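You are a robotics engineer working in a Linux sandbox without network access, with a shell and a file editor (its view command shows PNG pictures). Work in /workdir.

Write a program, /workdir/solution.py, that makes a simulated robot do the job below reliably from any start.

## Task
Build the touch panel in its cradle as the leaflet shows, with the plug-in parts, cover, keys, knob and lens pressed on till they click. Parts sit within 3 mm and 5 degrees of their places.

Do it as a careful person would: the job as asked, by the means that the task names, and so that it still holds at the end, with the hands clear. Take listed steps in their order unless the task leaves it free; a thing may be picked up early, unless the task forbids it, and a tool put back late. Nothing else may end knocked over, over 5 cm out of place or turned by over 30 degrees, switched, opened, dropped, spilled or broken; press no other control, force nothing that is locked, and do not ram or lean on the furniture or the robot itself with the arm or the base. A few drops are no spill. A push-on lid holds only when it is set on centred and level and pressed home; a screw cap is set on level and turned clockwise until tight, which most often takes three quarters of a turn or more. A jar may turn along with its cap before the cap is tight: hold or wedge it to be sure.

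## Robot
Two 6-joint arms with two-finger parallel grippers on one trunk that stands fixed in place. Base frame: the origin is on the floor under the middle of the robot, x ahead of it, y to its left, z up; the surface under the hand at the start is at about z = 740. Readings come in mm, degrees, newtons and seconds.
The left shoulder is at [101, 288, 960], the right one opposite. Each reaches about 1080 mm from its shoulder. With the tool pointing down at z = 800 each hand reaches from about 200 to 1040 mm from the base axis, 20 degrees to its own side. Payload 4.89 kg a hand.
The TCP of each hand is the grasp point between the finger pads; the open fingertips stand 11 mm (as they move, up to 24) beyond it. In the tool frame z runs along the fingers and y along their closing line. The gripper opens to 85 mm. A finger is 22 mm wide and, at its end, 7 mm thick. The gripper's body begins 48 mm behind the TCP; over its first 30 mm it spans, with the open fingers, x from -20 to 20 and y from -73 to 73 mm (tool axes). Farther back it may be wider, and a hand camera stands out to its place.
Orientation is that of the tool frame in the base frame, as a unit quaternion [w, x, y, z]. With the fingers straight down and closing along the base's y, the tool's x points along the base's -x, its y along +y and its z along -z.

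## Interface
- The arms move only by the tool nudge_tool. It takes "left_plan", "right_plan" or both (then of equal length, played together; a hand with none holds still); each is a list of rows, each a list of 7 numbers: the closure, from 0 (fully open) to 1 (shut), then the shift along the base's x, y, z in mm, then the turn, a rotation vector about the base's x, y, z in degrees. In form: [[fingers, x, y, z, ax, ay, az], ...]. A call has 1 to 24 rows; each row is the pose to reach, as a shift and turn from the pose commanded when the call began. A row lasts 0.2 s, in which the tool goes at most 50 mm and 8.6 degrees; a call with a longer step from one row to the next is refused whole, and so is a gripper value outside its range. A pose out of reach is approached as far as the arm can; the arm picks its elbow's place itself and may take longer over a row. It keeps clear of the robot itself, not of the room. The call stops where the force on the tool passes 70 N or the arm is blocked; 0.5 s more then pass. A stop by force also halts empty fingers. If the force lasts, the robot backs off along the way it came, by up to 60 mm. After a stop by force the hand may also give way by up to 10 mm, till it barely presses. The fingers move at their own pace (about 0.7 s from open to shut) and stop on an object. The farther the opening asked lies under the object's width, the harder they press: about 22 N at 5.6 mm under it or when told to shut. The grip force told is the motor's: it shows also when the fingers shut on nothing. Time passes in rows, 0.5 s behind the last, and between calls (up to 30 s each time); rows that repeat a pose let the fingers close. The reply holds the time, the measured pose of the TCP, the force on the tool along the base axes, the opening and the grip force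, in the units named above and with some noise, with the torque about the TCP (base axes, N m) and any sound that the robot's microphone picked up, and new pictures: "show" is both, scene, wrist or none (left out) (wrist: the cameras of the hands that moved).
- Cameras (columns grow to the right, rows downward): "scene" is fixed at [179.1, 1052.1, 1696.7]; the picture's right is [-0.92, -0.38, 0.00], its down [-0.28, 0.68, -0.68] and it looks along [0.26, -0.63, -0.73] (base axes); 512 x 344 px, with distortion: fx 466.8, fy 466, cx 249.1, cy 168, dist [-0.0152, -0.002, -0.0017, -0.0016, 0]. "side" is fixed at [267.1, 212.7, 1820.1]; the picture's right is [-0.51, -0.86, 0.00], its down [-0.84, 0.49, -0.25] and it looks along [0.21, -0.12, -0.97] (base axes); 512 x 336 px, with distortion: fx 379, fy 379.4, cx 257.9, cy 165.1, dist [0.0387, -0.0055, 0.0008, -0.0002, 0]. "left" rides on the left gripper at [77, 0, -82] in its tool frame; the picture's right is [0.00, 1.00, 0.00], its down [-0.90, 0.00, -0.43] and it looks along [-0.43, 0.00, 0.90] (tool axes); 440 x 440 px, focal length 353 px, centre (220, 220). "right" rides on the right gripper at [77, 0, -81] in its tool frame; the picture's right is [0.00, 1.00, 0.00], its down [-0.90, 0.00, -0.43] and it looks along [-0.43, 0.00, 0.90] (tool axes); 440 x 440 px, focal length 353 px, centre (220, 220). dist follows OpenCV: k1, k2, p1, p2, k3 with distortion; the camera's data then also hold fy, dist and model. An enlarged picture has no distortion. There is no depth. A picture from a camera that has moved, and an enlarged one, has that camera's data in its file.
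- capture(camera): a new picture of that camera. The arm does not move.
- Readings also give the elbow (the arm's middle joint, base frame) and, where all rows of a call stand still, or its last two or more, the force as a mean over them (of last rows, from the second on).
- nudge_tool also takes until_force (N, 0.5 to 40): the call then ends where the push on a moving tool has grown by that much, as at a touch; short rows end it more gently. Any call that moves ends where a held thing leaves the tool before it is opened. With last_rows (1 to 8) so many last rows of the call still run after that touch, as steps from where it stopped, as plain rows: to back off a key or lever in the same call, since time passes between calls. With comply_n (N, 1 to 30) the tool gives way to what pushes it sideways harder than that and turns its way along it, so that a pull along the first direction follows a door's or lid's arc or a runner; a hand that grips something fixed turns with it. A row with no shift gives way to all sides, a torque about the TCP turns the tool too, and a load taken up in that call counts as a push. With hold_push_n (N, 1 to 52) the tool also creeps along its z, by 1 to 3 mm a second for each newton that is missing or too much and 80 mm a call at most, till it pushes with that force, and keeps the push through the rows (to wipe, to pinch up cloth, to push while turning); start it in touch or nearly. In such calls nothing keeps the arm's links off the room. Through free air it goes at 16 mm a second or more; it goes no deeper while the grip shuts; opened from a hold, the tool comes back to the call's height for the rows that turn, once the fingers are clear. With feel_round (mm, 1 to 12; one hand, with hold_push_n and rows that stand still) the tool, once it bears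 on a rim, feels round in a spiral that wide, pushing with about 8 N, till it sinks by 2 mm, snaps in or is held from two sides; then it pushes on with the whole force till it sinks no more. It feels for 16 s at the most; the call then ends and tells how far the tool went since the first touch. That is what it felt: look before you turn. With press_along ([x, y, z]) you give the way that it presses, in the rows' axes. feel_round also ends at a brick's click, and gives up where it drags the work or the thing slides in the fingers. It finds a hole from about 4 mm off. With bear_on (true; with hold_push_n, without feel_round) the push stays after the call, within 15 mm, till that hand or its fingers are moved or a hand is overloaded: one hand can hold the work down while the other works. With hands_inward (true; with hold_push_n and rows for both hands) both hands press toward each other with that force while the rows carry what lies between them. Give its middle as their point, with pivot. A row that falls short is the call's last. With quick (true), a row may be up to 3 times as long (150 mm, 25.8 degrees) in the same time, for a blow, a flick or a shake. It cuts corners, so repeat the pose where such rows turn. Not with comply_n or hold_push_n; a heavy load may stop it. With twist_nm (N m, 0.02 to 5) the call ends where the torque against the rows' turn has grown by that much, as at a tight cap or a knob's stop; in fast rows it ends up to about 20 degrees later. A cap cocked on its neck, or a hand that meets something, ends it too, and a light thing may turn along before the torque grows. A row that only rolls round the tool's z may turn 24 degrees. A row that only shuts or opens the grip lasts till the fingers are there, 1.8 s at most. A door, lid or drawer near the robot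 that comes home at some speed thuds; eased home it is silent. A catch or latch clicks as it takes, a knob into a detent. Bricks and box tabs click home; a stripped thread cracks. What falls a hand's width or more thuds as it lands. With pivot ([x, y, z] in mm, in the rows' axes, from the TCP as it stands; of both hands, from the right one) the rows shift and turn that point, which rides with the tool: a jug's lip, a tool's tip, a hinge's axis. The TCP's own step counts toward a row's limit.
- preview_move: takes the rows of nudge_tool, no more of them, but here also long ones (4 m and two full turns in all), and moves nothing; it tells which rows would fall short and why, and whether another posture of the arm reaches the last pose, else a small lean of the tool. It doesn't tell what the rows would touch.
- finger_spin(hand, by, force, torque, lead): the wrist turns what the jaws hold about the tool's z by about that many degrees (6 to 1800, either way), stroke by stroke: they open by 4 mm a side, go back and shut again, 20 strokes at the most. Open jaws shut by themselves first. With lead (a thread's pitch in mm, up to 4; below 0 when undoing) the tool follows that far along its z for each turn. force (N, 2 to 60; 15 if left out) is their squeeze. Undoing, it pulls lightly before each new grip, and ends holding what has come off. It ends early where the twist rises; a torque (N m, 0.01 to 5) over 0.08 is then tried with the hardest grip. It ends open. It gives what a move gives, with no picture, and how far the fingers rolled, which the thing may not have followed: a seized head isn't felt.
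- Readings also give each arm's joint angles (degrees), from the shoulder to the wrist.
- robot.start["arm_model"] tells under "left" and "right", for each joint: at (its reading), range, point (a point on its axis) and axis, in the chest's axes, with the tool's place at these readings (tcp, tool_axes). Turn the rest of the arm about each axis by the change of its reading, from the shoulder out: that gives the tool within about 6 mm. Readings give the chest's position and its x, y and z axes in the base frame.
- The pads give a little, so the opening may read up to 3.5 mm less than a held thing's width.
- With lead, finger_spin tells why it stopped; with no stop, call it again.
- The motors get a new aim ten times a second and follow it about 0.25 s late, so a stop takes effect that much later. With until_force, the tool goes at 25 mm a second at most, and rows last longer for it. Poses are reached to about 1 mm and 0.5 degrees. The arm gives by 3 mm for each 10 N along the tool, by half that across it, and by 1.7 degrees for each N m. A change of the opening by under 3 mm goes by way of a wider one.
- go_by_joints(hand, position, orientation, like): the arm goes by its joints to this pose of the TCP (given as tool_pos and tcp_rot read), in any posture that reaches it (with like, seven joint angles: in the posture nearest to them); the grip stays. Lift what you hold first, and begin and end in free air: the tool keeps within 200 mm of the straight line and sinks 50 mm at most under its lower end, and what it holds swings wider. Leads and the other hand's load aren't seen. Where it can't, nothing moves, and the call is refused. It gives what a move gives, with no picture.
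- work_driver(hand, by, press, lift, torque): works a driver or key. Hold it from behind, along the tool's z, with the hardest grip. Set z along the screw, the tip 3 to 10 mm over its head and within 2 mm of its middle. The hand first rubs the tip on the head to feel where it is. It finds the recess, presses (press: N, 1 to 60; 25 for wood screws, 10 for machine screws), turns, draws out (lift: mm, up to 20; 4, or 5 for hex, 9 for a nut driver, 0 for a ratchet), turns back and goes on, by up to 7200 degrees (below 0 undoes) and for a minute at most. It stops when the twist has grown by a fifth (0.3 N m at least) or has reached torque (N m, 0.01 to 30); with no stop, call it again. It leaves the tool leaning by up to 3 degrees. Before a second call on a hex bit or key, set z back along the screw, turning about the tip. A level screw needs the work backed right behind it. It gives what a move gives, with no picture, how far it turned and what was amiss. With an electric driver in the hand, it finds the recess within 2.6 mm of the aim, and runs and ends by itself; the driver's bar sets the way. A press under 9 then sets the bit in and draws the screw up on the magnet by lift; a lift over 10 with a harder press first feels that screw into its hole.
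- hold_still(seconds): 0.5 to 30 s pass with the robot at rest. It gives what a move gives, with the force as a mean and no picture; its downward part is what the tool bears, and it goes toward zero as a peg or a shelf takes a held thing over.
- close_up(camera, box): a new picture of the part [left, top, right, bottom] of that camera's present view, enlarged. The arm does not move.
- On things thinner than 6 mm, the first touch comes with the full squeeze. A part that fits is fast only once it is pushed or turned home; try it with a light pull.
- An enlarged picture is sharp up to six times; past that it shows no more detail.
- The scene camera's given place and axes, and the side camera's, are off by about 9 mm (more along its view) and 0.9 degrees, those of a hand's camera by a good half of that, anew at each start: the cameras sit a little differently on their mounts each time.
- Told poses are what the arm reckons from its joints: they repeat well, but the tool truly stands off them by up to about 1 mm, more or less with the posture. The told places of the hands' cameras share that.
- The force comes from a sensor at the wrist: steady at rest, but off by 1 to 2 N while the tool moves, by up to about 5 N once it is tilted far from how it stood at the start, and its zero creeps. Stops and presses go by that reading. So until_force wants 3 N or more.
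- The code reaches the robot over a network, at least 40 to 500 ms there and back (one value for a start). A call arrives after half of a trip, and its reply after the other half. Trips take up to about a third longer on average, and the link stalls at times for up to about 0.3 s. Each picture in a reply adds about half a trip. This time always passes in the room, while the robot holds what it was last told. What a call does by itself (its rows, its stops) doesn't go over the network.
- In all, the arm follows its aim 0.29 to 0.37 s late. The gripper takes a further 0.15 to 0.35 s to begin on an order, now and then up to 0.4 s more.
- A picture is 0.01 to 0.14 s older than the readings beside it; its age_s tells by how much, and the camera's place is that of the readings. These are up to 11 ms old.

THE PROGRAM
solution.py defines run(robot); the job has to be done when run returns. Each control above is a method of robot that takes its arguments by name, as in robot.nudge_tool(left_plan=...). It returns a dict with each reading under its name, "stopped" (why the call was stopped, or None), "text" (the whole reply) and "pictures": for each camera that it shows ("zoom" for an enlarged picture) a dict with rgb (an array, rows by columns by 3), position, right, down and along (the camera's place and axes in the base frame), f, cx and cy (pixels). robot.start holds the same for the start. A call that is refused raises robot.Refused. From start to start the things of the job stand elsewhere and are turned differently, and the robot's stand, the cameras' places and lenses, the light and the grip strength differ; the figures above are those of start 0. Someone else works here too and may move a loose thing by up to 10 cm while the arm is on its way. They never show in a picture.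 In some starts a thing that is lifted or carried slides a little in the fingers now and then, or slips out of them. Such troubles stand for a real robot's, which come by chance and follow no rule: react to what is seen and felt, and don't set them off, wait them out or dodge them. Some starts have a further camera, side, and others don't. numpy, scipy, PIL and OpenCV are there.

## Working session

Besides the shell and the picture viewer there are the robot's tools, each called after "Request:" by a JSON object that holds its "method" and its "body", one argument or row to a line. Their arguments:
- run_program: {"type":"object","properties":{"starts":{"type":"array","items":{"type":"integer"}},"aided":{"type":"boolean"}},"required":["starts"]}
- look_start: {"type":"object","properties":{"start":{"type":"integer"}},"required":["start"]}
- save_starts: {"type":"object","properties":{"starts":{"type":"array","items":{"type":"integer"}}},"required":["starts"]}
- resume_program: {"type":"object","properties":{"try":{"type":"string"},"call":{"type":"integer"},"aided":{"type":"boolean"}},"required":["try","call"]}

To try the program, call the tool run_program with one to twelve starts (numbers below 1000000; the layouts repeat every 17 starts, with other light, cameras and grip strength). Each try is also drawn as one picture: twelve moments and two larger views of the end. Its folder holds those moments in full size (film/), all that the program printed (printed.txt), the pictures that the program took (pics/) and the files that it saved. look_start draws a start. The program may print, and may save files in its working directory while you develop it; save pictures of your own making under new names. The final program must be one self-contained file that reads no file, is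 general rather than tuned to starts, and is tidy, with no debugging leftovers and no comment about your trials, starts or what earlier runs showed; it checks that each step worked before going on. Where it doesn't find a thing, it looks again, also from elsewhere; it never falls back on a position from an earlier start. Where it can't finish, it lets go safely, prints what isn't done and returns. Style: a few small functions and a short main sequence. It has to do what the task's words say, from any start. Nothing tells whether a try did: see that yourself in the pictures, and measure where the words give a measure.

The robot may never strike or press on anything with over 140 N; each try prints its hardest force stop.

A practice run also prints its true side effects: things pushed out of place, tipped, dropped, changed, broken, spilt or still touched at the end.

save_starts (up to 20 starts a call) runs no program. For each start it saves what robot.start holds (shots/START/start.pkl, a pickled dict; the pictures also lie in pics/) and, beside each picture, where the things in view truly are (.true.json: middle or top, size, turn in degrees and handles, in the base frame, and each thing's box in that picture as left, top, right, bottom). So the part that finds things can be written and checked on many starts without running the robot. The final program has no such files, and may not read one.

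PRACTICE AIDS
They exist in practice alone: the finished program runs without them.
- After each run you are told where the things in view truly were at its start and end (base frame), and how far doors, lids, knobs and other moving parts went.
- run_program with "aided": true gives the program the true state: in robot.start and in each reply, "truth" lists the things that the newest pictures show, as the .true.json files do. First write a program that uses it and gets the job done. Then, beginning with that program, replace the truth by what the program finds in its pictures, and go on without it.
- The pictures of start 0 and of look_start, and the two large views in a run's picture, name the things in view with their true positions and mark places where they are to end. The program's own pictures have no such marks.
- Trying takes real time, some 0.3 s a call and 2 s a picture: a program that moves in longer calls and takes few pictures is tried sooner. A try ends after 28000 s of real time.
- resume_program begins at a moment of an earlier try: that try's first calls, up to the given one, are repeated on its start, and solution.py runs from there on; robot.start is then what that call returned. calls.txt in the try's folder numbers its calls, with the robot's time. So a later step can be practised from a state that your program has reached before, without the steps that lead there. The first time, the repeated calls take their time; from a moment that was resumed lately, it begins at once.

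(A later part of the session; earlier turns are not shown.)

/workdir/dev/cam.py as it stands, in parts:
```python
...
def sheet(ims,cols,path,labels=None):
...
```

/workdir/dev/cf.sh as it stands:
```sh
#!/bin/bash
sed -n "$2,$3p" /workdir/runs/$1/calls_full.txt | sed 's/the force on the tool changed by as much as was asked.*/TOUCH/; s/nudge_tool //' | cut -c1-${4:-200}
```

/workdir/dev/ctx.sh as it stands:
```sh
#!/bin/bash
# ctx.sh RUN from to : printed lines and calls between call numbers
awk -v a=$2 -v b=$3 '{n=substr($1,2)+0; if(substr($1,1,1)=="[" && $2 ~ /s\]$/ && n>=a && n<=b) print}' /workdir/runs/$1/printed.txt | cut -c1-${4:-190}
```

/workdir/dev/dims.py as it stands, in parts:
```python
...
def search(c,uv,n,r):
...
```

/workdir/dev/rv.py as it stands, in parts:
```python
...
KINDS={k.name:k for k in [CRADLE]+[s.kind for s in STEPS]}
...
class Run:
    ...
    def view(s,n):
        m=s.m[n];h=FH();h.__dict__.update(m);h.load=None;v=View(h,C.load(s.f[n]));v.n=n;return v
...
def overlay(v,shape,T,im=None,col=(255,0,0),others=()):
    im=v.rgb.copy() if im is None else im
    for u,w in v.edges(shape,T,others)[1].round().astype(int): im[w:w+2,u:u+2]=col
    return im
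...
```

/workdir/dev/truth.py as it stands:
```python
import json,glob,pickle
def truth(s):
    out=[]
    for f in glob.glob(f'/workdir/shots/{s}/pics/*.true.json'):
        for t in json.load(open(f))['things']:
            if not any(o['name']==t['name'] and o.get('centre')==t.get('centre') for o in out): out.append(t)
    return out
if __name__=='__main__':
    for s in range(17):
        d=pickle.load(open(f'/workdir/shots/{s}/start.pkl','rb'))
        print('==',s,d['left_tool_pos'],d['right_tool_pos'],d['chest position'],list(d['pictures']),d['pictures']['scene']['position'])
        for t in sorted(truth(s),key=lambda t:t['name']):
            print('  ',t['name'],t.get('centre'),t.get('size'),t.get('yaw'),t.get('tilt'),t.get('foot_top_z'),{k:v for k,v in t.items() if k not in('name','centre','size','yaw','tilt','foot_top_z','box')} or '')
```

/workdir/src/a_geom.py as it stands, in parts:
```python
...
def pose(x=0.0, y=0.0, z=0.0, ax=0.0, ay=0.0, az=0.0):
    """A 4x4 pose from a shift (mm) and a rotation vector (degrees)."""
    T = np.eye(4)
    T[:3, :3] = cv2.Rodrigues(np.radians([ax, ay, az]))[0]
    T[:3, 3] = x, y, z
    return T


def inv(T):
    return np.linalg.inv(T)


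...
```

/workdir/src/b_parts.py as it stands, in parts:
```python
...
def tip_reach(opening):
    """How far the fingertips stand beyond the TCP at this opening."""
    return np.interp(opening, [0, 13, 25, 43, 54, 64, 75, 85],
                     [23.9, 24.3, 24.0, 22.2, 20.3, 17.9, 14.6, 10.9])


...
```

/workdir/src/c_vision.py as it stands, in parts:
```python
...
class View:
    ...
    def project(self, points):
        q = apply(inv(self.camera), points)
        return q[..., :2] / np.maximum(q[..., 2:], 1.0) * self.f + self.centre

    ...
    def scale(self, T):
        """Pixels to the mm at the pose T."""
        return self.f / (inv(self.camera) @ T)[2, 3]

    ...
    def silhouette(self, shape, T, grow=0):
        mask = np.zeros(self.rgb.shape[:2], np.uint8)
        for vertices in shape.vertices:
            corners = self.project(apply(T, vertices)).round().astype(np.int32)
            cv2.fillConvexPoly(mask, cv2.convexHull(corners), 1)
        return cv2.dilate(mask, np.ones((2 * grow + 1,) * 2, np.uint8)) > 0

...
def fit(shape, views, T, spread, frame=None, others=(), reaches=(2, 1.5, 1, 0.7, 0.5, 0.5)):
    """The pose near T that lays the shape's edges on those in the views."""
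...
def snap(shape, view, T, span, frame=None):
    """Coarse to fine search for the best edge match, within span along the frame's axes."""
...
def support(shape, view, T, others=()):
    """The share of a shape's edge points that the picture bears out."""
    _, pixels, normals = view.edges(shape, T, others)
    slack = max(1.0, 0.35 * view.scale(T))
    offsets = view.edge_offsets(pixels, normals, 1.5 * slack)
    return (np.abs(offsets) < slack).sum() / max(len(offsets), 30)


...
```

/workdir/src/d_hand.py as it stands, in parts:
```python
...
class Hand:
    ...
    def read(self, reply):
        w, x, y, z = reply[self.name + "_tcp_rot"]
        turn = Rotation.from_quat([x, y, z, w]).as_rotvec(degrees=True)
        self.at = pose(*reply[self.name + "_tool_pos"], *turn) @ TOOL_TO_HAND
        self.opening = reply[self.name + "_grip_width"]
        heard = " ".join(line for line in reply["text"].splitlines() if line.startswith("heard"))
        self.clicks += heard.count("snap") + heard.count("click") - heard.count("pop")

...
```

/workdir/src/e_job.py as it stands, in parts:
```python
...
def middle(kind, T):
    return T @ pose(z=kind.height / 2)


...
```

```bash
cd /workdir && cat > /tmp/h.py <<'E'
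import sys; sys.path.insert(0,'/workdir/dev')
from rv import *
# movement between consecutive in-hand views, by optical flow inside the part's first silhouette
def canon(v,ref):
    s=ref.f/v.f; M=np.array([[s,0,ref.centre[0]-s*v.centre[0]],[0,s,ref.centre[1]-s*v.centre[1]]])
    return cv2.warpAffine(v.rgb,M,tuple(int(a) for a in ref.size),flags=cv2.INTER_CUBIC)
dis=cv2.DISOpticalFlow_create(2)
for s in (0,1,2,3,4,5,6,8,9,10,11,12):
    r=Run(f'010_start{s}'); out=[]
    lines=open(r.dir+'/printed.txt').read().split('\n')
    grips=[int(l[1:].split()[0]) for l in lines if ' gripped ' in l]
    for g,g2 in zip(grips,grips[1:]+[9999]):
        ks=[k for k in r.keep if k['what']=='held' and g<k['n']<g2][:3]
        if len(ks)<2: continue
        kind=KINDS[ks[0]['kind']];v0=r.view(ks[0]['n']);T=v0.hand_at@ks[0]['held']
        m=v0.silhouette(kind.shape,T)&~v0.silhouette(v0.fingers,v0.hand_at,2);m=cv2.erode(m.astype(np.uint8),np.ones((7,7)))>0
        g0=cv2.cvtColor(v0.rgb,cv2.COLOR_RGB2GRAY);e=np.abs(cv2.Sobel(cv2.GaussianBlur(g0,(0,0),1),cv2.CV_32F,0,1));m&=e>np.percentile(e[m],85)
        fl=[]
        for k in ks[1:]:
            f=dis.calc(g0,cv2.cvtColor(canon(r.view(k['n']),v0),cv2.COLOR_RGB2GRAY),None)
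            fl.append(round(float(np.median(f[m][:,1])/v0.scale(T)),1))
        pinch=v0.hand_at@pose(z=5-tip_reach(v0.hand.opening))
        U=fit(kind.shape,[v0],snap(kind.shape,v0,T,(8,0,0,0,0,0),pinch),(3,1,0,0,0,0),pinch,reaches=(1,0.7,0.5,0.3))
        x=(inv(v0.hand_at)@U-ks[0]['held'])[0,3];sp=support(kind.shape,v0,U)
        if abs(x)>1.5 or sp<0.6 or max(map(abs,fl))>0.6: out.append(f"{kind.name[:9]}@{ks[0]['n']} x{x:.1f} s{sp:.2f} {fl}")
    print(s,len(grips),' | '.join(out))
E
python3 /tmp/h.py
```

```text
0 24 relay@311 x-0.6 s0.58 [-0.1, -0.0] | relay@337 x-0.7 s0.85 [-2.1, 0.9] | display c@503 x-0.2 s0.47 [0.4, 0.7] | display m@578 x-0.6 s0.96 [-1.9, -2.2] | cover gla@623 x0.4 s0.55 [2.0, 2.4] | green key@672 x-0.3 s0.79 [-1.1, -0.8] | lens@797 x1.2 s0.57 [0.1, 0.1]
1 19 relay@183 x-2.4 s0.50 [-0.2, 2.0] | relay@238 x-0.2 s0.69 [0.0, -0.7] | display m@414 x-0.3 s0.88 [-1.3, -4.0] | cover gla@444 x0.6 s0.50 [-0.2, -0.0]
2 3 back shel@84 x0.1 s0.45 [0.0, -0.1]
3 14 back shel@84 x-0.4 s0.77 [0.2, -14.2] | relay@185 x-0.5 s0.82 [-2.6, -0.1] | display m@380 x0.0 s0.58 [-1.2, -0.8]
4 18 back shel@98 x0.1 s0.59 [0.3, 0.3] | terminal @181 x-0.8 s0.60 [-2.6, -0.6] | relay@205 x-0.0 s0.77 [-0.9, -1.0] | relay@232 x-0.5 s0.39 [-0.8, -0.6] | spacer@307 x0.4 s0.54 [-0.0, -0.2] | display m@387 x-0.1 s0.82 [-0.1, -1.6] | green key@472 x0.0 s0.66 [1.0, 1.2] | yellow ke@496 x0.1 s0.71 [-1.6, 1.4]
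5 22 back shel@84 x-0.8 s0.58 [-0.2, -0.1] | terminal @155 x-0.1 s0.82 [-6.7, -7.7] | terminal @189 x-0.6 s0.76 [-5.7, -6.4] | relay@251 x-1.1 s0.69 [-3.9, -3.4] | spacer@293 x4.5 s0.50 [0.1, 0.1] | spacer@348 x-0.4 s0.38 [0.1, 0.1] | cover gla@474 x0.9 s0.49 [5.3, 0.9] | green key@528 x-0.1 s0.73 [-0.7, -1.2]
6 2 back shel@93 x-0.1 s0.34 [-1.1, -2.0] | back shel@126 x-0.6 s0.31 [0.3, -3.5]
8 14 back shel@85 x-0.5 s0.53 [0.1, -0.1] | relay@219 x-0.1 s0.70 [-0.0, -0.7] | spacer@242 x-0.2 s0.51 [0.2, 0.3] | spacer@272 x-0.0 s0.48 [0.1, 0.2] | spacer@346 x0.3 s0.49 [-0.0, -0.0] | spacer@373 x-0.3 s0.48 [0.1, -0.0] | spacer@415 x-0.2 s0.59 [0.1, 0.1]
9 22 back shel@85 x-0.2 s0.57 [-0.6, -0.1] | relay@194 x-0.2 s0.60 [-3.3, -6.2] | display m@378 x-0.5 s0.95 [-4.0, -4.4] | cover gla@431 x-0.1 s0.52 [2.4, 1.3] | blue key @532 x0.4 s0.80 [0.1, 0.7] | lens@584 x-0.1 s0.94 [-0.7, -1.0]
10 21 back shel@85 x-1.1 s0.55 [0.0, -0.0] | buzzer@134 x0.1 s0.49 [-0.0, -0.0] | terminal @166 x-0.9 s0.54 [-0.1, -1.8] | relay@230 x-1.5 s0.68 [0.1, 3.1] | spacer@313 x-0.3 s0.55 [-0.0, 0.0] | spacer@340 x-1.4 s0.38 [0.2, 0.3] | spacer@365 x0.6 s0.32 [-0.0, -0.2] | display m@419 x-0.6 s0.51 [-1.6, -2.4] | cover gla@448 x1.2 s0.56 [-1.5, -0.2] | red key c@585 x0.0 s0.65 [-1.7, -1.7]
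11 16 relay@199 x-0.7 s0.64 [5.5, 4.5] | display m@386 x0.2 s0.79 [-1.3, -1.9]
12 9 circuit b@109 x-1.0 s0.58 [-0.0, -0.0] | terminal @162 x-0.6 s0.84 [-0.2, -2.5] | relay@213 x-0.6 s0.81 [2.8, -0.5]
```

```bash
cd /workdir && dev/ctx.sh 010_start0 494 540; echo; dev/ctx.sh 010_start6 80 150 | grep -v ">>"; python3 dev/rv.py 4 380 010_start0 503-508 010_start6 93-97 126-131 140
```

```text
[494 777s] inspect display carrier [(0.93, [503.4, -107.4])]
[495 777s] grasp left 1.12 (536.3 -112.9 769.0 yaw -90.9 tilt 0.0) (527.6 104.5 811.7 yaw 90.0 tilt 0.0) 14
[498 784s] hover [ 0.6  -0.04 -0.33  0.    0.   -0.03] 0.94 0.94
[500 789s] gripped 14.0 14 [ 0.33  0.08 -0.01  0.33  0.16 -0.03]
[503 792s] held [([-0.21, 1.29, -0.08, 0.18, 0.57, 0.32], 0.67), ([-0.21, 1.23, -0.04, 0.21, 0.6, 0.39], 0.63)]
[506 800s] held [([0.17, -0.24, 0.19, -0.02, -0.25, -0.09], 0.48), ([0.16, -0.25, 0.22, -0.02, -0.23, -0.08], 0.5)]
[508 802s] held [([-0.3, -0.5, 0.75, -1.27, 0.13, -0.2], 0.48), ([-3.49, -0.38, 4.93, 0.05, 4.06, -0.21], 0.48)]
[508 802s] host [-0.68 -0.    0.    0.    0.   -0.  ] 0.73 22
[511 806s] SETBACK display carrier the left hand didn't get there (fell short)
[516 812s] held [([0.38, -0.16, -1.04, -0.28, -0.41, 0.07], 0.29), ([1.17, -0.67, -1.72, -0.12, 2.36, 0.14], 0.48)]
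[519 819s] held [([-0.23, 1.1, 0.71, -0.06, 0.27, 0.52], 0.56), ([1.77, 1.12, -2.61, 0.07, -1.24, 0.55], 0.52)]
[530 835s] inspect display carrier [(0.92, [503.9, -109.4])]
[532 835s] grasp left 1.37 (536.8 -115.3 768.5 yaw 88.4 tilt 0.0) (527.6 104.5 811.7 yaw -90.0 tilt 0.0) 14
[535 844s] hover [-0.28 -0.81  0.07  0.   -0.    0.04] 0.95 0.95
[537 849s] gripped 14.0 14 [-0.44 -0.49 -0.55 -0.08  0.24 -0.01]
[540 852s] held [([-0.71, -0.67, -0.2, 0.12, -0.25, -0.03], 0.95), ([-0.71, -0.67, -0.2, 0.12, -0.26, -0.03], 0.95)]

[85 156s] inspect back shell [(0.82, [810.8, 313.2])]
[86 156s] grasp left 0.55 (758.7 310.2 767.4 yaw -86.6 tilt 0.0) (559.1 51.0 777.8 yaw -89.8 tilt 0.0) 5.6
[88 160s] hover [-0.03  0.41 -0.05  0.    0.   -0.03] 0.74 0.6
[90 166s] gripped 5.6 5.6 [-0.04  0.05 -0.2   0.15  0.33 -0.13]
[93 169s] held [([-0.01, -0.92, 1.24, -0.52, -0.35, 0.16], 0.62), ([1.89, -0.15, 3.47, 0.87, -14.6, -0.36], 0.43)]
[95 175s] held [([-0.04, -0.64, 1.43, -0.69, -0.31, 0.03], 0.56), ([-0.08, -0.55, -0.96, -0.38, -5.87, 0.02], 0.56)]
[97 178s] held [([0.22, 0.02, 0.89, 0.01, -0.64, -0.3], 0.42), ([0.15, 0.04, 7.64, 0.12, -2.13, -0.14], 0.5)]
[97 178s] host [ 0.16  0.5   0.01  0.    0.   -0.07] 0.96 76
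[99 182s] SETBACK back shell the left hand didn't get there (fell short)
[104 188s] held [([0.28, -0.29, 0.77, -0.26, -1.29, -0.4], 0.34), ([0.4, -0.22, -4.14, 0.85, -3.19, -0.59], 0.51)]
[106 194s] held [([0.47, 0.06, -0.0, 0.34, 0.44, -0.48], 0.47), ([0.76, 0.09, 2.23, 0.63, 2.02, -0.37], 0.52)]
[117 210s] inspect back shell [(0.84, [812.6, 315.9])]
[118 210s] grasp left 0.54 (760.5 311.6 767.1 yaw -85.2 tilt 0.0) (559.1 51.0 777.8 yaw -89.8 tilt 0.0) 5.6
[121 215s] hover [ 0.05  0.33 -0.27  0.    0.    0.02] 0.72 0.58
[123 222s] gripped 5.6 5.6 [-0.06  0.06 -0.21  0.08 -0.08  0.36]
[126 225s] held [([-0.29, -0.29, -0.3, 0.51, 0.62, -0.51], 0.35), ([-3.74, -0.22, 6.75, 0.35, 2.83, -0.52], 0.5)]
[128 231s] held [([0.39, -0.45, 0.07, 0.02, 0.05, -0.19], 0.46), ([4.08, -0.18, 3.37, -0.09, -4.42, -0.19], 0.51)]
[130 234s] held [([-0.08, -0.03, -1.4, 0.57, 0.38, -0.11], 0.4), ([1.12, -0.04, -5.94, 0.53, -0.33, -0.27], 0.46)]
[130 234s] host [ 0.28  0.42  0.02  0.    0.   -0.08] 0.88 85
[133 239s] settled [-0.23 -0.19 10.29 -0.16 -0.14  0.17]
[134 242s] down 5 [-0.33 -0.59  4.59 -0.41 -0.06  0.17] 0
[135 244s] down 8 [-0.03 -0.29  3.09 -0.49 -0.14  0.01] 0
[141 251s] CHECK back shell [ 0.54 -0.04  0.32  0.16 -1.04  0.12] 0.39 0.21
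[144 255s] CHECK back shell [-0.04 -0.01  0.32 -0.59 -0.14 -0.18] 0.42 0.24
[147 262s] CHECK back shell [ 0.14  0.17 -0.53 -1.15 -0.04  0.35] 0.43 0.24
[147 262s] SETBACK back shell it doesn't sit right
```

View /workdir/view/s.png

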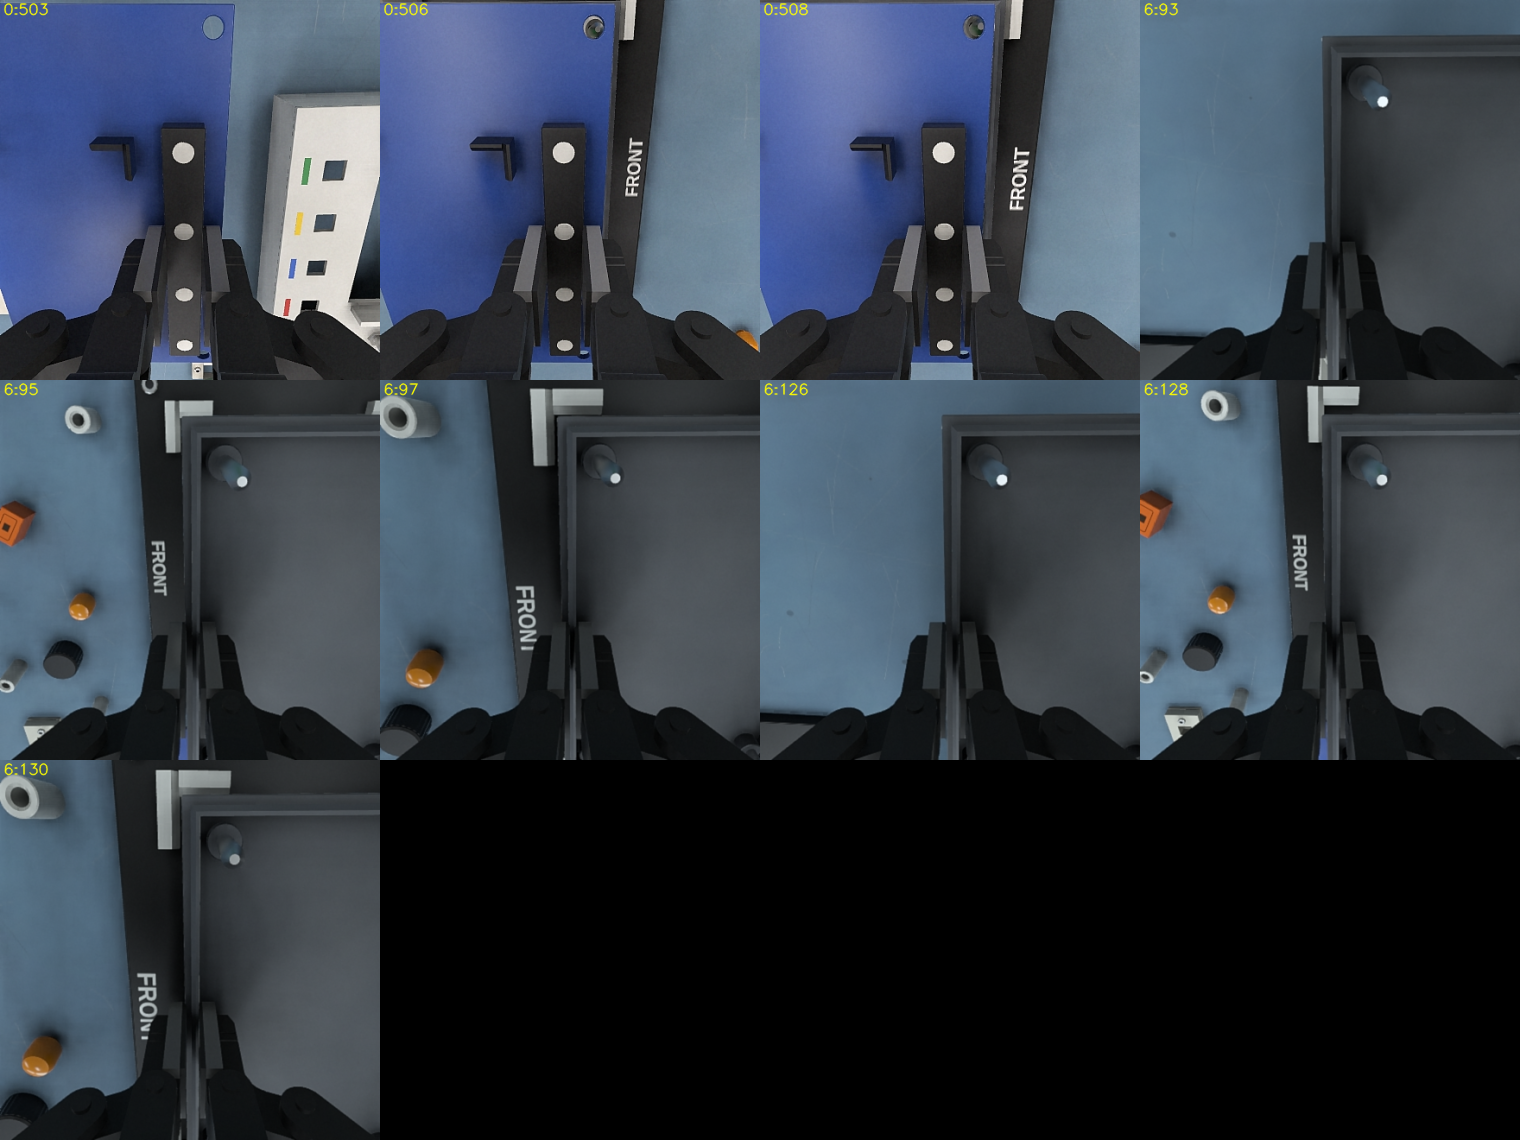

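```bash
cd /workdir && cat > /tmp/h2.py <<'E'
import sys; sys.path.insert(0,'/workdir/dev')
from rv import *
ims=[];lab=[]
for s in sys.argv[1:]:
    r=Run(s)
    lines=open(r.dir+'/printed.txt').read().split('\n')
    grips=[int(l[1:].split()[0]) for l in lines if ' gripped ' in l]
    for g,g2 in zip(grips,grips[1:]+[9999]):
        ks=[k for k in r.keep if k['what']=='held' and g<k['n']<g2][:3]
        if len(ks)<1: continue
        kind=KINDS[ks[0]['kind']];v=r.view(ks[-1]['n']);T=v.hand_at@ks[0]['held']
        im=overlay(v,kind.shape,T,col=(255,0,255))
        if kind.small:
            c=v.project(middle(kind,T)[:3,3]);im=cv2.getRectSubPix(im,(290,290),tuple(map(float,c)))
        ims.append(cv2.resize(im,(230,230),interpolation=cv2.INTER_AREA));lab.append(f"{s[9:]}:{v.n}")
C.sheet(ims,7,'/workdir/view/s.png',lab)
E
python3 /tmp/h2.py 010_start1 010_start4
```

```text
(no output)
```

View /workdir/view/s.png

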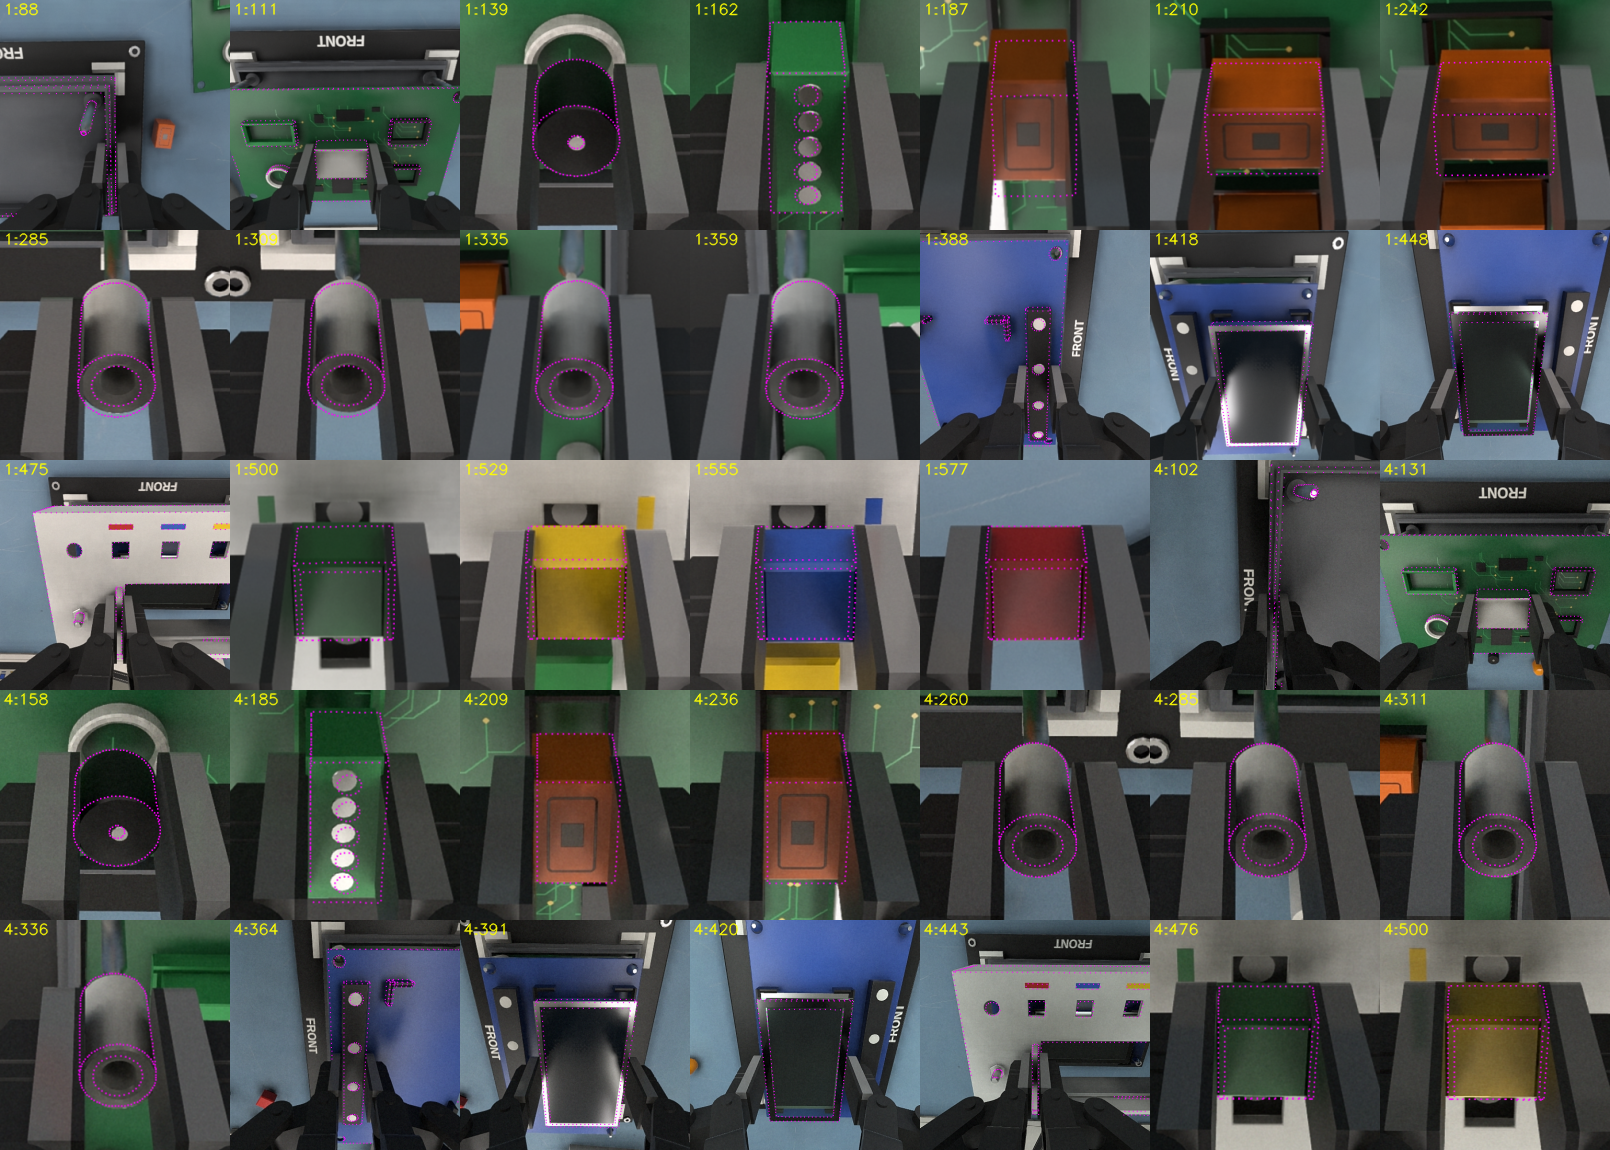

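```bash
cd /workdir && cat > dev/slides.py <<'E'
import re,sys,glob,numpy as np
for d in sorted(glob.glob(f'/workdir/runs/{sys.argv[1]}_*'),key=lambda d:int(d.split('start')[1])):
    calls=open(d+'/calls_full.txt').read().split('\n');out=[];last=None
    for l in open(d+'/printed.txt'):
        w=l.split()
        if len(w)<4 or not w[1].endswith('s]'): continue
        n=int(w[0][1:])
        if w[2]=='=====': name=w[-1][:3] if w[-1] in('shell','board','carrier','glass','cover') else w[3][:3]
        if w[2]=='grasp': there=[float(x) for x in re.findall(r'\(([-\d. ]+) yaw',l)[1].split()]
        if w[2]=='gripped': dz=float(l.split('[')[2].split()[2])
        if w[2]=='down': last=eval(re.search(r'-> (\[.*?\])',calls[n-1]).group(1))[2]-there[2]+dz
        if w[2]=='CHECK' and last is not None: out.append(f'{name} {last:.1f}');last=None
    print(d.split('start')[1],', '.join(out))
E
python3 dev/slides.py 010; dev/cf.sh 010_start1 574 581; dev/cf.sh 010_start4 81 85; dev/cf.sh 010_start4 524 528;  dev/cf.sh 010_start0 605 609 260
```

```text
0 she 3.9, boa 0.5, buz 0.2, ter -0.1, rel 0.2, rel -0.7, spa 0.0, spa 0.3, spa 0.7, spa 0.0, car -0.4, dis 2.8, gla 1.0, cov 0.4, gre 0.1, yel 0.4, blu 0.4, red 0.5, len 0.1, kno 0.5
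1 she 9.6, boa 0.3, buz -0.1, ter 0.1, rel 2.5, rel 2.8, spa 0.1, spa 0.6, spa -0.3, spa 0.3, car 1.2, dis 2.2, gla 0.6, cov 0.0, gre 0.3, yel 0.2, blu 0.2
2 she -0.0, boa -0.2, buz 0.2
3 she 0.2, boa 0.5, buz 0.2, ter 3.0, rel 0.2, rel -0.1, spa 0.1, spa 0.3, spa -0.2, spa 0.1, car 0.7, dis 1.8
4 she 4.0, boa 0.5, buz -0.0, ter 0.5, rel 0.2, rel 0.2, spa 0.1, spa -0.1, spa 0.1, spa 0.0, car 0.4, dis 1.2, gla 0.2, cov -0.1, gre 0.3, yel 0.5
5 she 0.3, boa -0.3, buz -0.1, ter 2.2, rel 0.3, rel 0.2, spa 0.1, spa 0.1, spa 0.1, spa 0.2, car 0.8, dis 2.2, gla -0.5, cov 0.7, gre 0.2, yel 0.3, blu 0.3, red 0.1, len 0.2, kno 0.6
6 she -0.3
8 she 0.3, boa 0.4, buz 0.2, ter 0.2, rel -0.2, rel 0.3, spa 4.7, spa 0.5, spa 0.1, spa 0.3, car 0.7
9 she -0.0, boa 0.3, buz 2.9, ter 0.6, rel 0.4, rel 0.2, spa -0.2, spa 0.1, spa -0.1, spa 0.0, car 1.3, dis 5.2, gla 1.1, cov 0.7, gre 0.5, yel 0.3, blu 0.4, red 0.2, len 0.4, kno 0.3
10 she 10.3, boa 0.5, buz 0.1, ter 2.9, rel 0.3, rel 0.3, spa 0.0, spa -0.1, spa -0.2, spa 0.3, car 0.7, dis 7.2, gla 1.6, cov 0.2, gre 0.2, yel 0.5, blu 0.3, red 0.5, len 0.4, kno 0.3
11 she 0.0, boa -0.1, buz 0.1, ter 0.0, rel 0.5, rel 0.3, spa 0.2, spa 0.2, spa 0.4, spa -0.2, car 0.3, dis 0.8
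12 she 0.3, boa 0.7, buz 0.2, ter 0.2, rel 0.2, rel -0.0, spa -0.3, spa 0.4, spa 0.2
574 1033.6 right 3 [0.95, 0.0, 0.0, 0.0, 0.0, 0.0, 0.0] {} -> [469.0, -82.5, 771.0] [-0.5, 0.1, 0.9] 16.0 43.1 []
575 1035.2 right 3 [0.95, 0.0, 0.0, 12.0, -0.0, 0.0, -0.0] {} -> [468.8, -82.4, 782.8] [0.0, 0.1, 0.4] 16.0 42.6 []
576 1037.0 right 4 [0.95, 0.0, 0.0, 73.0, 0.0, -0.0, -0.0] {} -> [469.0, -82.5, 855.8] [-0.6, 0.4, 0.6] 16.0 42.3 []
577 1037.0 close_up  0  {'camera': 'right', 'box': [143, 200, 309, 366]} -> ['2.65 times; it has an f, cx and cy of its own']
578 1040.0 right 17 [0.95, 105.71, 47.07, 0.05, -0.19, -1.0, 121.58] {} -> [506.4, -66.1, 854.9] [-0.4, 0.5, 0.8] 3.8 0.1 ['stopped in row 8 (right hand): the held thing left the tool; the commanded p
579 1041.7 right 4 [0.95, 0.0, 0.0, 0.0, 0.0, 0.0, 0.0] {} -> [506.3, -66.2, 855.1] [-0.5, 0.3, 0.8] 3.8 0.0 []
580 1043.5 right 3 [0.87, 0.0, 0.0, 0.0, 0.0, 0.0, 0.0] {} -> [506.3, -66.2, 855.1] [-0.3, 0.1, 0.5] 10.9 0.0 []
581 1044.9 right 2 [0.87, 0.0, 0.0, 15.0, -0.0, -0.0, 0.0] {} -> [506.3, -66.0, 870.4] [-0.5, 0.2, 0.2] 10.9 0.1 []
81 123.3 left 3 [1.0, 0.0, 0.0, 0.0, 0.0, 0.0, 0.0] {} -> [520.8, 318.3, 769.2] [0.4, -0.2, 0.0] 5.6 21.5 []
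82 124.6 left 3 [1.0, 0.0, 0.0, 12.0, 0.0, 0.0, 0.0] {} -> [520.4, 318.2, 780.9] [0.3, -0.2, -1.0] 5.6 21.8 []
83 126.1 left 4 [1.0, 0.0, 0.0, 65.43, 0.0, 0.0, 0.0] {} -> [520.4, 318.7, 846.1] [0.1, -0.4, -0.6] 0.0 18.2 []
84 127.1 left 4 [1.0, 0.0, 0.0, 0.0, 0.0, 0.0, 0.0] {} -> [520.6, 318.7, 845.9] [-0.1, -0.3, -0.3] 0.0 18.5 ['stopped in row 2 (left hand): the held thing left the tool; the commanded pose is now the 
85 128.8 left 3 [0.92, 0.0, 0.0, 0.0, 0.0, 0.0, 0.0] {} -> [520.6, 318.7, 845.9] [0.2, -0.2, -0.4] 8.0 0.0 []
524 751.4 right 3 [0.95, 0.0, 0.0, 0.0, 0.0, 0.0, 0.0] {} -> [321.0, -301.7, 770.7] [-0.1, -0.2, 0.6] 16.0 22.5 []
525 752.7 right 3 [0.95, 0.0, 0.0, 12.0, 0.0, 0.0, 0.0] {} -> [321.2, -301.6, 783.1] [-0.2, 0.1, 0.1] 16.0 22.6 []
526 754.2 right 4 [0.95, 0.0, 0.0, 73.0, 0.0, 0.0, 0.0] {} -> [320.8, -302.0, 856.5] [0.0, 0.1, -0.1] 4.5 0.1 []
527 755.0 right 4 [0.95, 0.0, 0.0, 0.0, 0.0, 0.0, 0.0] {} -> [320.8, -301.9, 856.3] [-0.2, -0.1, -0.1] 4.5 0.0 ['stopped in row 2 (right hand): the held thing left the tool; the commanded pose is now 
528 756.5 right 3 [0.86, 0.0, 0.0, 0.0, 0.0, 0.0, 0.0] {} -> [320.8, -301.9, 856.3] [0.0, 0.1, -0.2] 11.2 0.0 []
605 968.2 close_up  0  {'camera': 'right', 'box': [69, 123, 346, 400]} -> ['1.59 times; it has an f, cx and cy of its own']
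606 971.8 right 12 [0.25, 0.0, 0.0, -44.41, 0.0, -0.0, 0.0] {'until_force': 4} -> [547.5, -342.8, 765.5] [0.7, 0.1, 0.5] 64.4 0.0 []
607 974.3 right 3 [0.51, 0.0, 0.0, 0.0, 0.0, 0.0, 0.0] {} -> [547.6, -343.8, 768.3] [0.6, -0.3, 1.4] 41.9 0.6 ['stopped in row 3 (right hand): the held thing left the tool; the commanded pose is now the measured one']
608 975.9 right 3 [0.42, 0.0, 0.0, 0.0, 0.0, 0.0, 0.0] {} -> [547.6, -343.8, 768.1] [1.1, -0.3, 0.0] 48.8 0.1 []
609 977.1 right 2 [0.42, 0.0, 0.0, 15.0, 0.0, 0.0, 0.0] {} -> [547.6, -343.8, 782.7] [0.0, -0.4, -1.3] 48.8 0.1 []
```

```bash
cd /workdir && dev/ctx.sh 010_start1 578 625 | grep -v ">>" | head -14; dev/ctx.sh 010_start4 526 562| grep -v ">>"; dev/cf.sh 010_start4 534 536 400; dev/ctx.sh 010_start12 300 364 | grep -v ">>"; dev/cf.sh 010_start12 310 312 400; python3 dev/rv.py 4 380 010_start1 580-590 010_start4 85-91 528-534 010_start2 140-175
```

```text
[578 1040s] SETBACK red key cap it slipped in the fingers
[579 1042s] LOST red key cap (506.5 -66.1 824.1 yaw 11.5 tilt 0.2) 3.8
[585 1049s] inspect red key cap [(0.23, [482.8, -76.4])]
[588 1052s] leads red key cap [(0.55, [485.0, -76.0])]
[591 1056s] inspect red key cap [(0.21, [485.3, -74.1])]
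[612 1089s] leads red key cap [(0.63, [485.0, -76.0])]
[616 1098s] inspect red key cap [(0.22, [485.1, -75.4])]
[526 754s] SETBACK blue key cap it slipped in the fingers
[527 755s] LOST blue key cap (320.7 -302.6 825.8 yaw 71.7 tilt 0.2) 4.5
[533 760s] inspect blue key cap [(0.67, [287.5, -292.2])]
[560 764s] SETBACK blue key cap no grasp of it is in reach
534 760.5 preview_move right 5 [0.0, 97.16, 368.44, -59.4, -0.01, -0.04, 18.23] {} -> ["right hand would fall short: row 2 (row 2: the arm would meet the robot's body; short by 35.0 mm and 0.0 degrees; another posture of the arm reaches the last pose)"]
535 760.5 preview_move right 9 [0.0, 97.16, 368.44, -59.4, -0.01, -0.04, 18.23] {} -> ["right hand would fall short: row 4 (row 4: the arm would meet the robot's body; short by 36.0 mm and 0.0 degrees; another posture of the arm reaches the last pose)"]
536 760.5 preview_move right 7 [0.0, 97.16, 368.44, -59.4, 0.06, -0.02, -161.77] {} -> ["right hand would fall short: row 2 (row 2: the arm would meet the robot's body; short by 35.0 mm and 0.0 degrees; another posture of the arm reaches the last pose)"]
[301 478s] down 5 [-0.42  0.23 -0.5   0.01  0.02 -0.18] 0
[307 484s] CHECK spacer [-0.99 -0.1   1.26 -0.04 -0.11 -0.  ] 0.98 0.98
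[307 484s] ===== spacer
[310 487s] inspect spacer [(1.0, [317.7, 415.5])]
[363 495s] SETBACK spacer no grasp of it is in reach
310 487.2 close_up  0  {'camera': 'left', 'box': [110, 26, 333, 249]} -> ['1.97 times; it has an f, cx and cy of its own']
311 487.2 preview_move left 5 [0.0, 70.04, -437.66, -91.07, 0.01, -0.04, 0.4] {} -> ["left hand would fall short: row 2 (row 2: the arm would meet the robot's body; short by 38.0 mm and 0.0 degrees; another posture of the arm reaches the last pose)"]
312 487.2 preview_move left 5 [0.0, 70.04, -437.66, -91.07, 0.01, -0.04, 0.4] {} -> ["left hand would fall short: row 2 (row 2: the arm would meet the robot's body; short by 37.0 mm and 0.0 degrees; another posture of the arm reaches the last pose)"]
```

View /workdir/view/s.png

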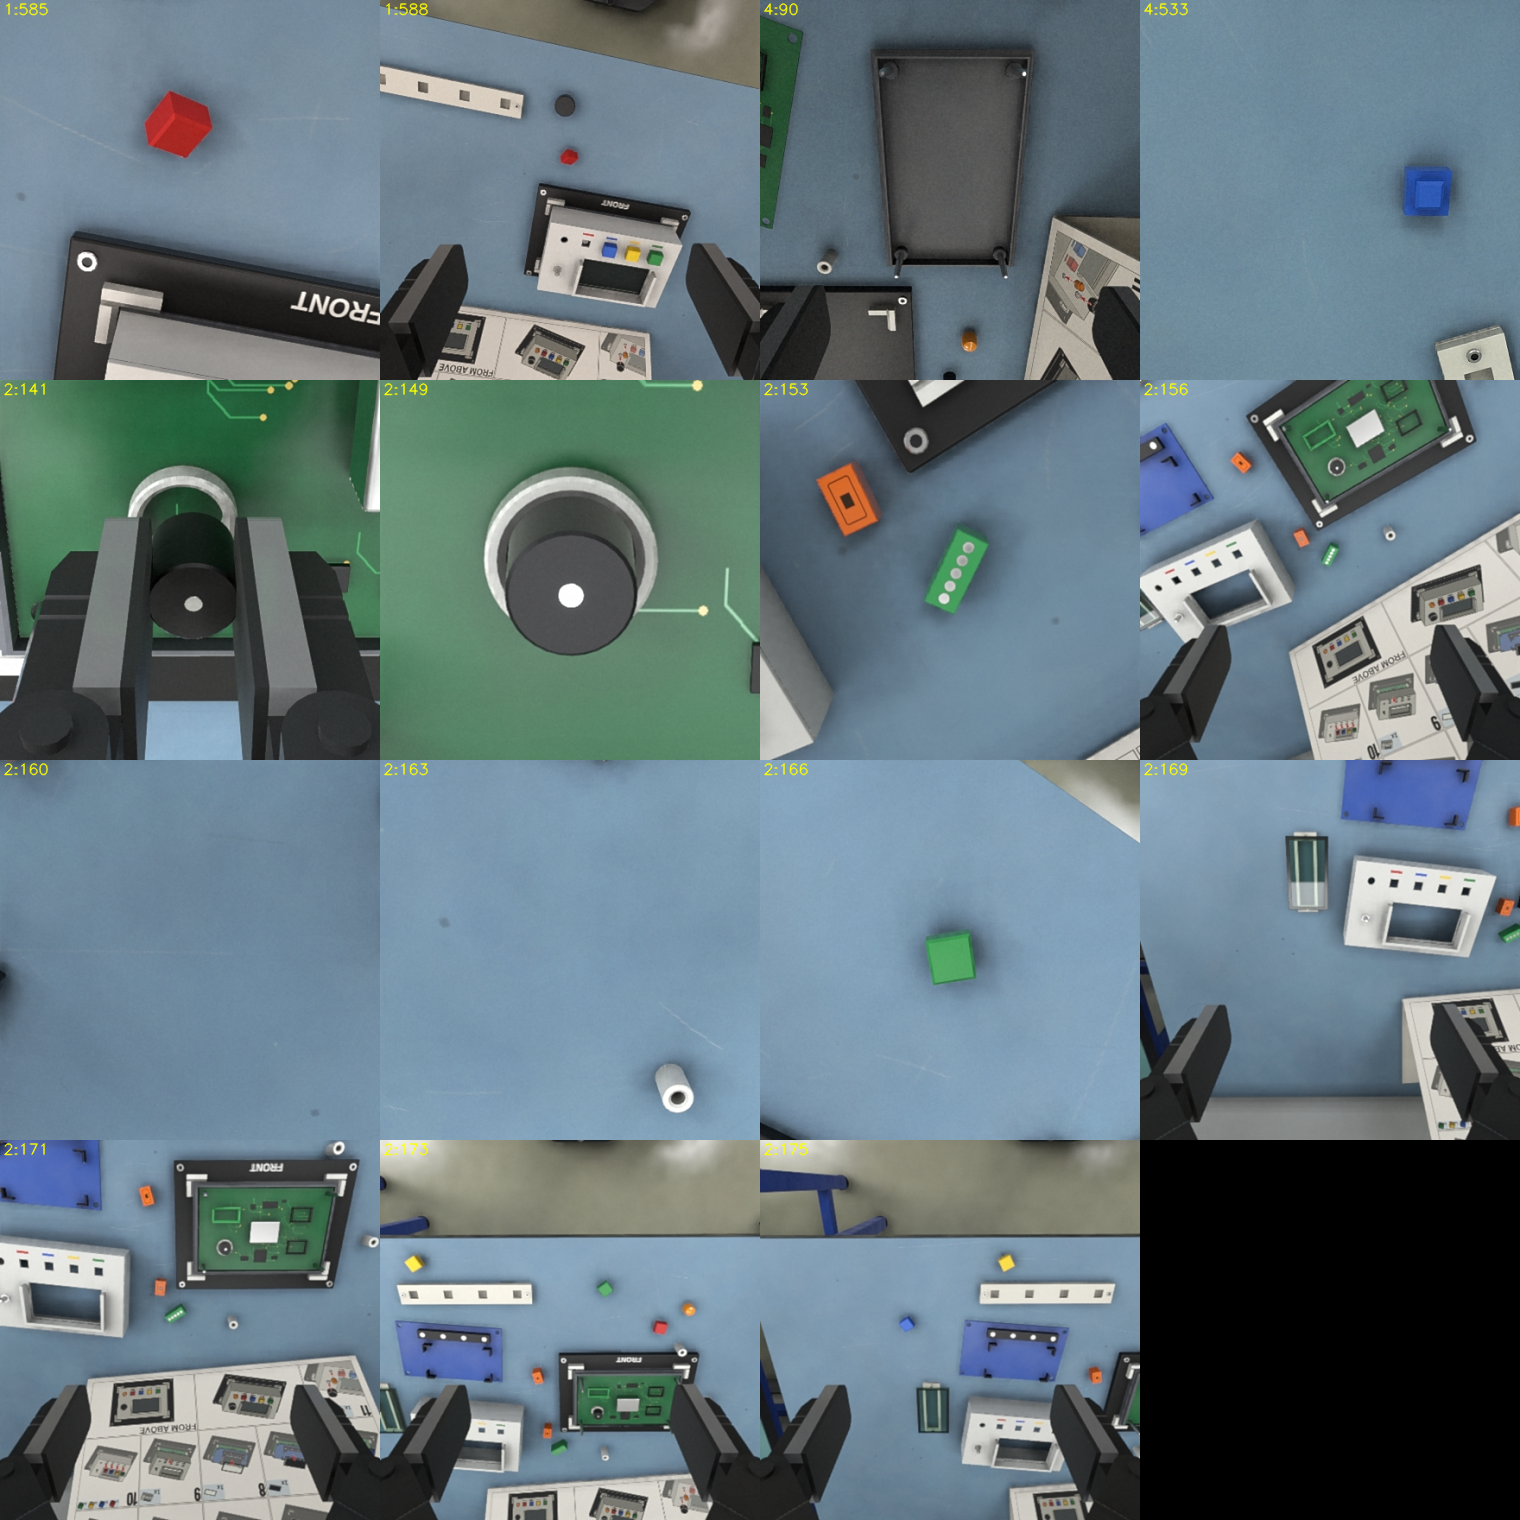

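```bash
cd /workdir && cat > dev/panes.py <<'E'
import re,sys,glob,numpy as np
sys.path.insert(0,'/workdir/dev')
from truth import truth
for d in sorted(glob.glob(f'/workdir/runs/{sys.argv[1]}_*'),key=lambda d:int(d.split('start')[1])):
    s=int(d.split('start')[1]);t={x['name']:x for x in truth(s%17)};name=None
    for l in open(d+'/printed.txt'):
        w=l.split()
        if len(w)<4 or not w[1].endswith('s]'): continue
        if w[2]=='=====':
            name=' '.join(w[3:])
            if name in('display module','cover glass'): x=t[name];print('\n',s,name[-6:],x['centre'],x['yaw'],x['tilt'],x['foot_top_z'],end=' ')
        if name in('display module','cover glass'):
            if w[2]=='pane': print('|',w[0],max(eval(re.search(r'pane (\[.*?\])',l).group(1))),l[l.index('('):].strip(),end=' ')
            if w[2]=='gripped': print('G',w[3],end=' ')
            if w[2]=='BUMP': print('B',l.split('[')[2].split()[2],end=' ')
E
python3 dev/panes.py 010; echo; dev/ctx.sh 010_start2 149 170
```

```text
 0 module [673.0, 490.0, 748.0] -12.0 5 [740.0, 756.0] | [570 0.95 (673.7 489.0 745.0 yaw 168.6 tilt 5.1) G 54.0 
 0  glass [565.0, -329.0, 748.0] 32.0 7 [740.0, 755.0] | [602 0.88 (565.9 -328.4 745.5 yaw 32.4 tilt 7.6) | [615 0.82 (561.7 -320.5 746.7 yaw 31.4 tilt 9.1) G 54.0 
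 1 module [641.0, 405.0, 751.0] -5.0 0 [748.0, 755.0] | [405 0.91 (640.1 404.8 748.3 yaw 175.2 tilt 0.9) G 54.1 
 1  glass [726.0, -398.0, 746.0] -5.0 5 [740.0, 751.0] | [435 0.86 (726.0 -398.3 742.9 yaw 175.2 tilt 5.3) G 54.1 
 3 module [549.0, 433.0, 748.0] 0.0 10 [740.0, 756.0] | [369 0.92 (549.6 431.3 745.9 yaw -0.5 tilt 10.5) G 54.0 
 3  glass [478.0, -437.0, 746.0] -12.0 9 [740.0, 751.0] | [398 0.77 (478.9 -436.9 743.4 yaw 167.6 tilt 9.2) G 40.9 | [413 0.8 (480.0 -430.6 743.3 yaw 166.7 tilt 9.5) G 43.1 
 4 module [613.0, 475.0, 743.0] -21.0 0 [740.0, 747.0] | [378 0.92 (612.2 476.0 740.5 yaw 159.4 tilt 0.3) G 54.1 
 4  glass [546.0, -308.0, 748.0] 1.0 7 [740.0, 755.0] | [407 0.9 (547.3 -308.9 744.9 yaw 1.3 tilt 7.0) G 54.1 
 5 module [747.0, 444.0, 751.0] -6.0 0 [748.0, 755.0] | [423 0.9 (746.2 442.1 748.3 yaw 174.1 tilt 1.0) G 54.1 
 5  glass [745.0, -387.0, 747.0] 24.0 7 [740.0, 753.0] | [453 0.72 (745.1 -387.7 745.7 yaw 23.6 tilt 7.5) G 43.5 | [466 0.76 (743.1 -381.3 744.4 yaw 23.6 tilt 7.7) G 54.1 
 8 module [658.0, 598.0, 743.0] -10.0 0 [740.0, 747.0] | [460 0.87 (659.2 597.4 740.9 yaw 170.1 tilt 0.5) B -4.3 | [473 0.88 (659.1 597.0 740.6 yaw 170.0 tilt 0.3) B -4.8 | [486 0.88 (658.9 597.2 741.6 yaw 170.0 tilt 0.1) B -4.7 | [499 0.86 (659.3 597.1 740.8 yaw 170.0 tilt 0.3) B -4.6 G 42.5 
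 9 module [681.0, 553.0, 751.0] -3.0 0 [748.0, 755.0] | [370 0.9 (682.0 551.9 749.8 yaw -2.5 tilt 0.1) G 54.0 
 9  glass [715.0, -280.0, 746.0] 11.0 9 [740.0, 752.0] | [397 0.87 (716.6 -281.0 742.6 yaw 10.7 tilt 9.5) G 42.5 | [410 0.84 (715.5 -277.4 744.5 yaw 10.7 tilt 11.2) G 42.5 | [423 0.93 (715.1 -272.6 743.5 yaw 12.6 tilt 5.3) G 54.0 
 10 module [670.0, 627.0, 748.0] -18.0 9 [740.0, 755.0] | [411 0.93 (670.0 627.2 745.4 yaw 161.9 tilt 9.0) G 54.1 
 10  glass [597.0, -201.0, 749.0] 1.0 0 [748.0, 751.0] | [440 0.81 (597.8 -201.1 747.4 yaw 1.1 tilt 1.1) G 54.1 
 11 module [496.0, 450.0, 746.0] 3.0 3 [740.0, 751.0] | [378 0.89 (496.3 450.7 742.1 yaw 2.9 tilt 3.3) G 54.0 
 11  glass [636.0, -371.0, 748.0] 6.0 14 [740.0, 756.0] | [407 0.83 (636.4 -370.5 746.2 yaw -174.4 tilt 14.1) G 42.4 | [421 0.83 (637.2 -368.8 744.5 yaw 5.6 tilt 14.3) G 42.4 | [435 0.8 (637.3 -367.6 744.8 yaw 5.6 tilt 14.5) G 42.4 | [449 0.77 (637.0 -366.5 745.6 yaw 5.6 tilt 15.4) G 42.4 
[149 230s] CHECK buzzer [-0.98 -0.78  0.79  0.05  0.36 -0.  ] 0.98 0.97
[149 230s] ===== terminal block
[149 230s] leads terminal block [(0.84, [774.0, -62.0]), (0.36, [538.0, 214.0]), (0.36, [556.0, 342.0]), (0.33, [476.0, 7.0])]
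[153 244s] inspect terminal block []
[156 247s] leads terminal block [(0.62, [774.0, -61.0])]
[160 256s] inspect terminal block []
[163 258s] inspect terminal block []
[166 261s] inspect terminal block [(0.17, [469.9, 4.8])]
```

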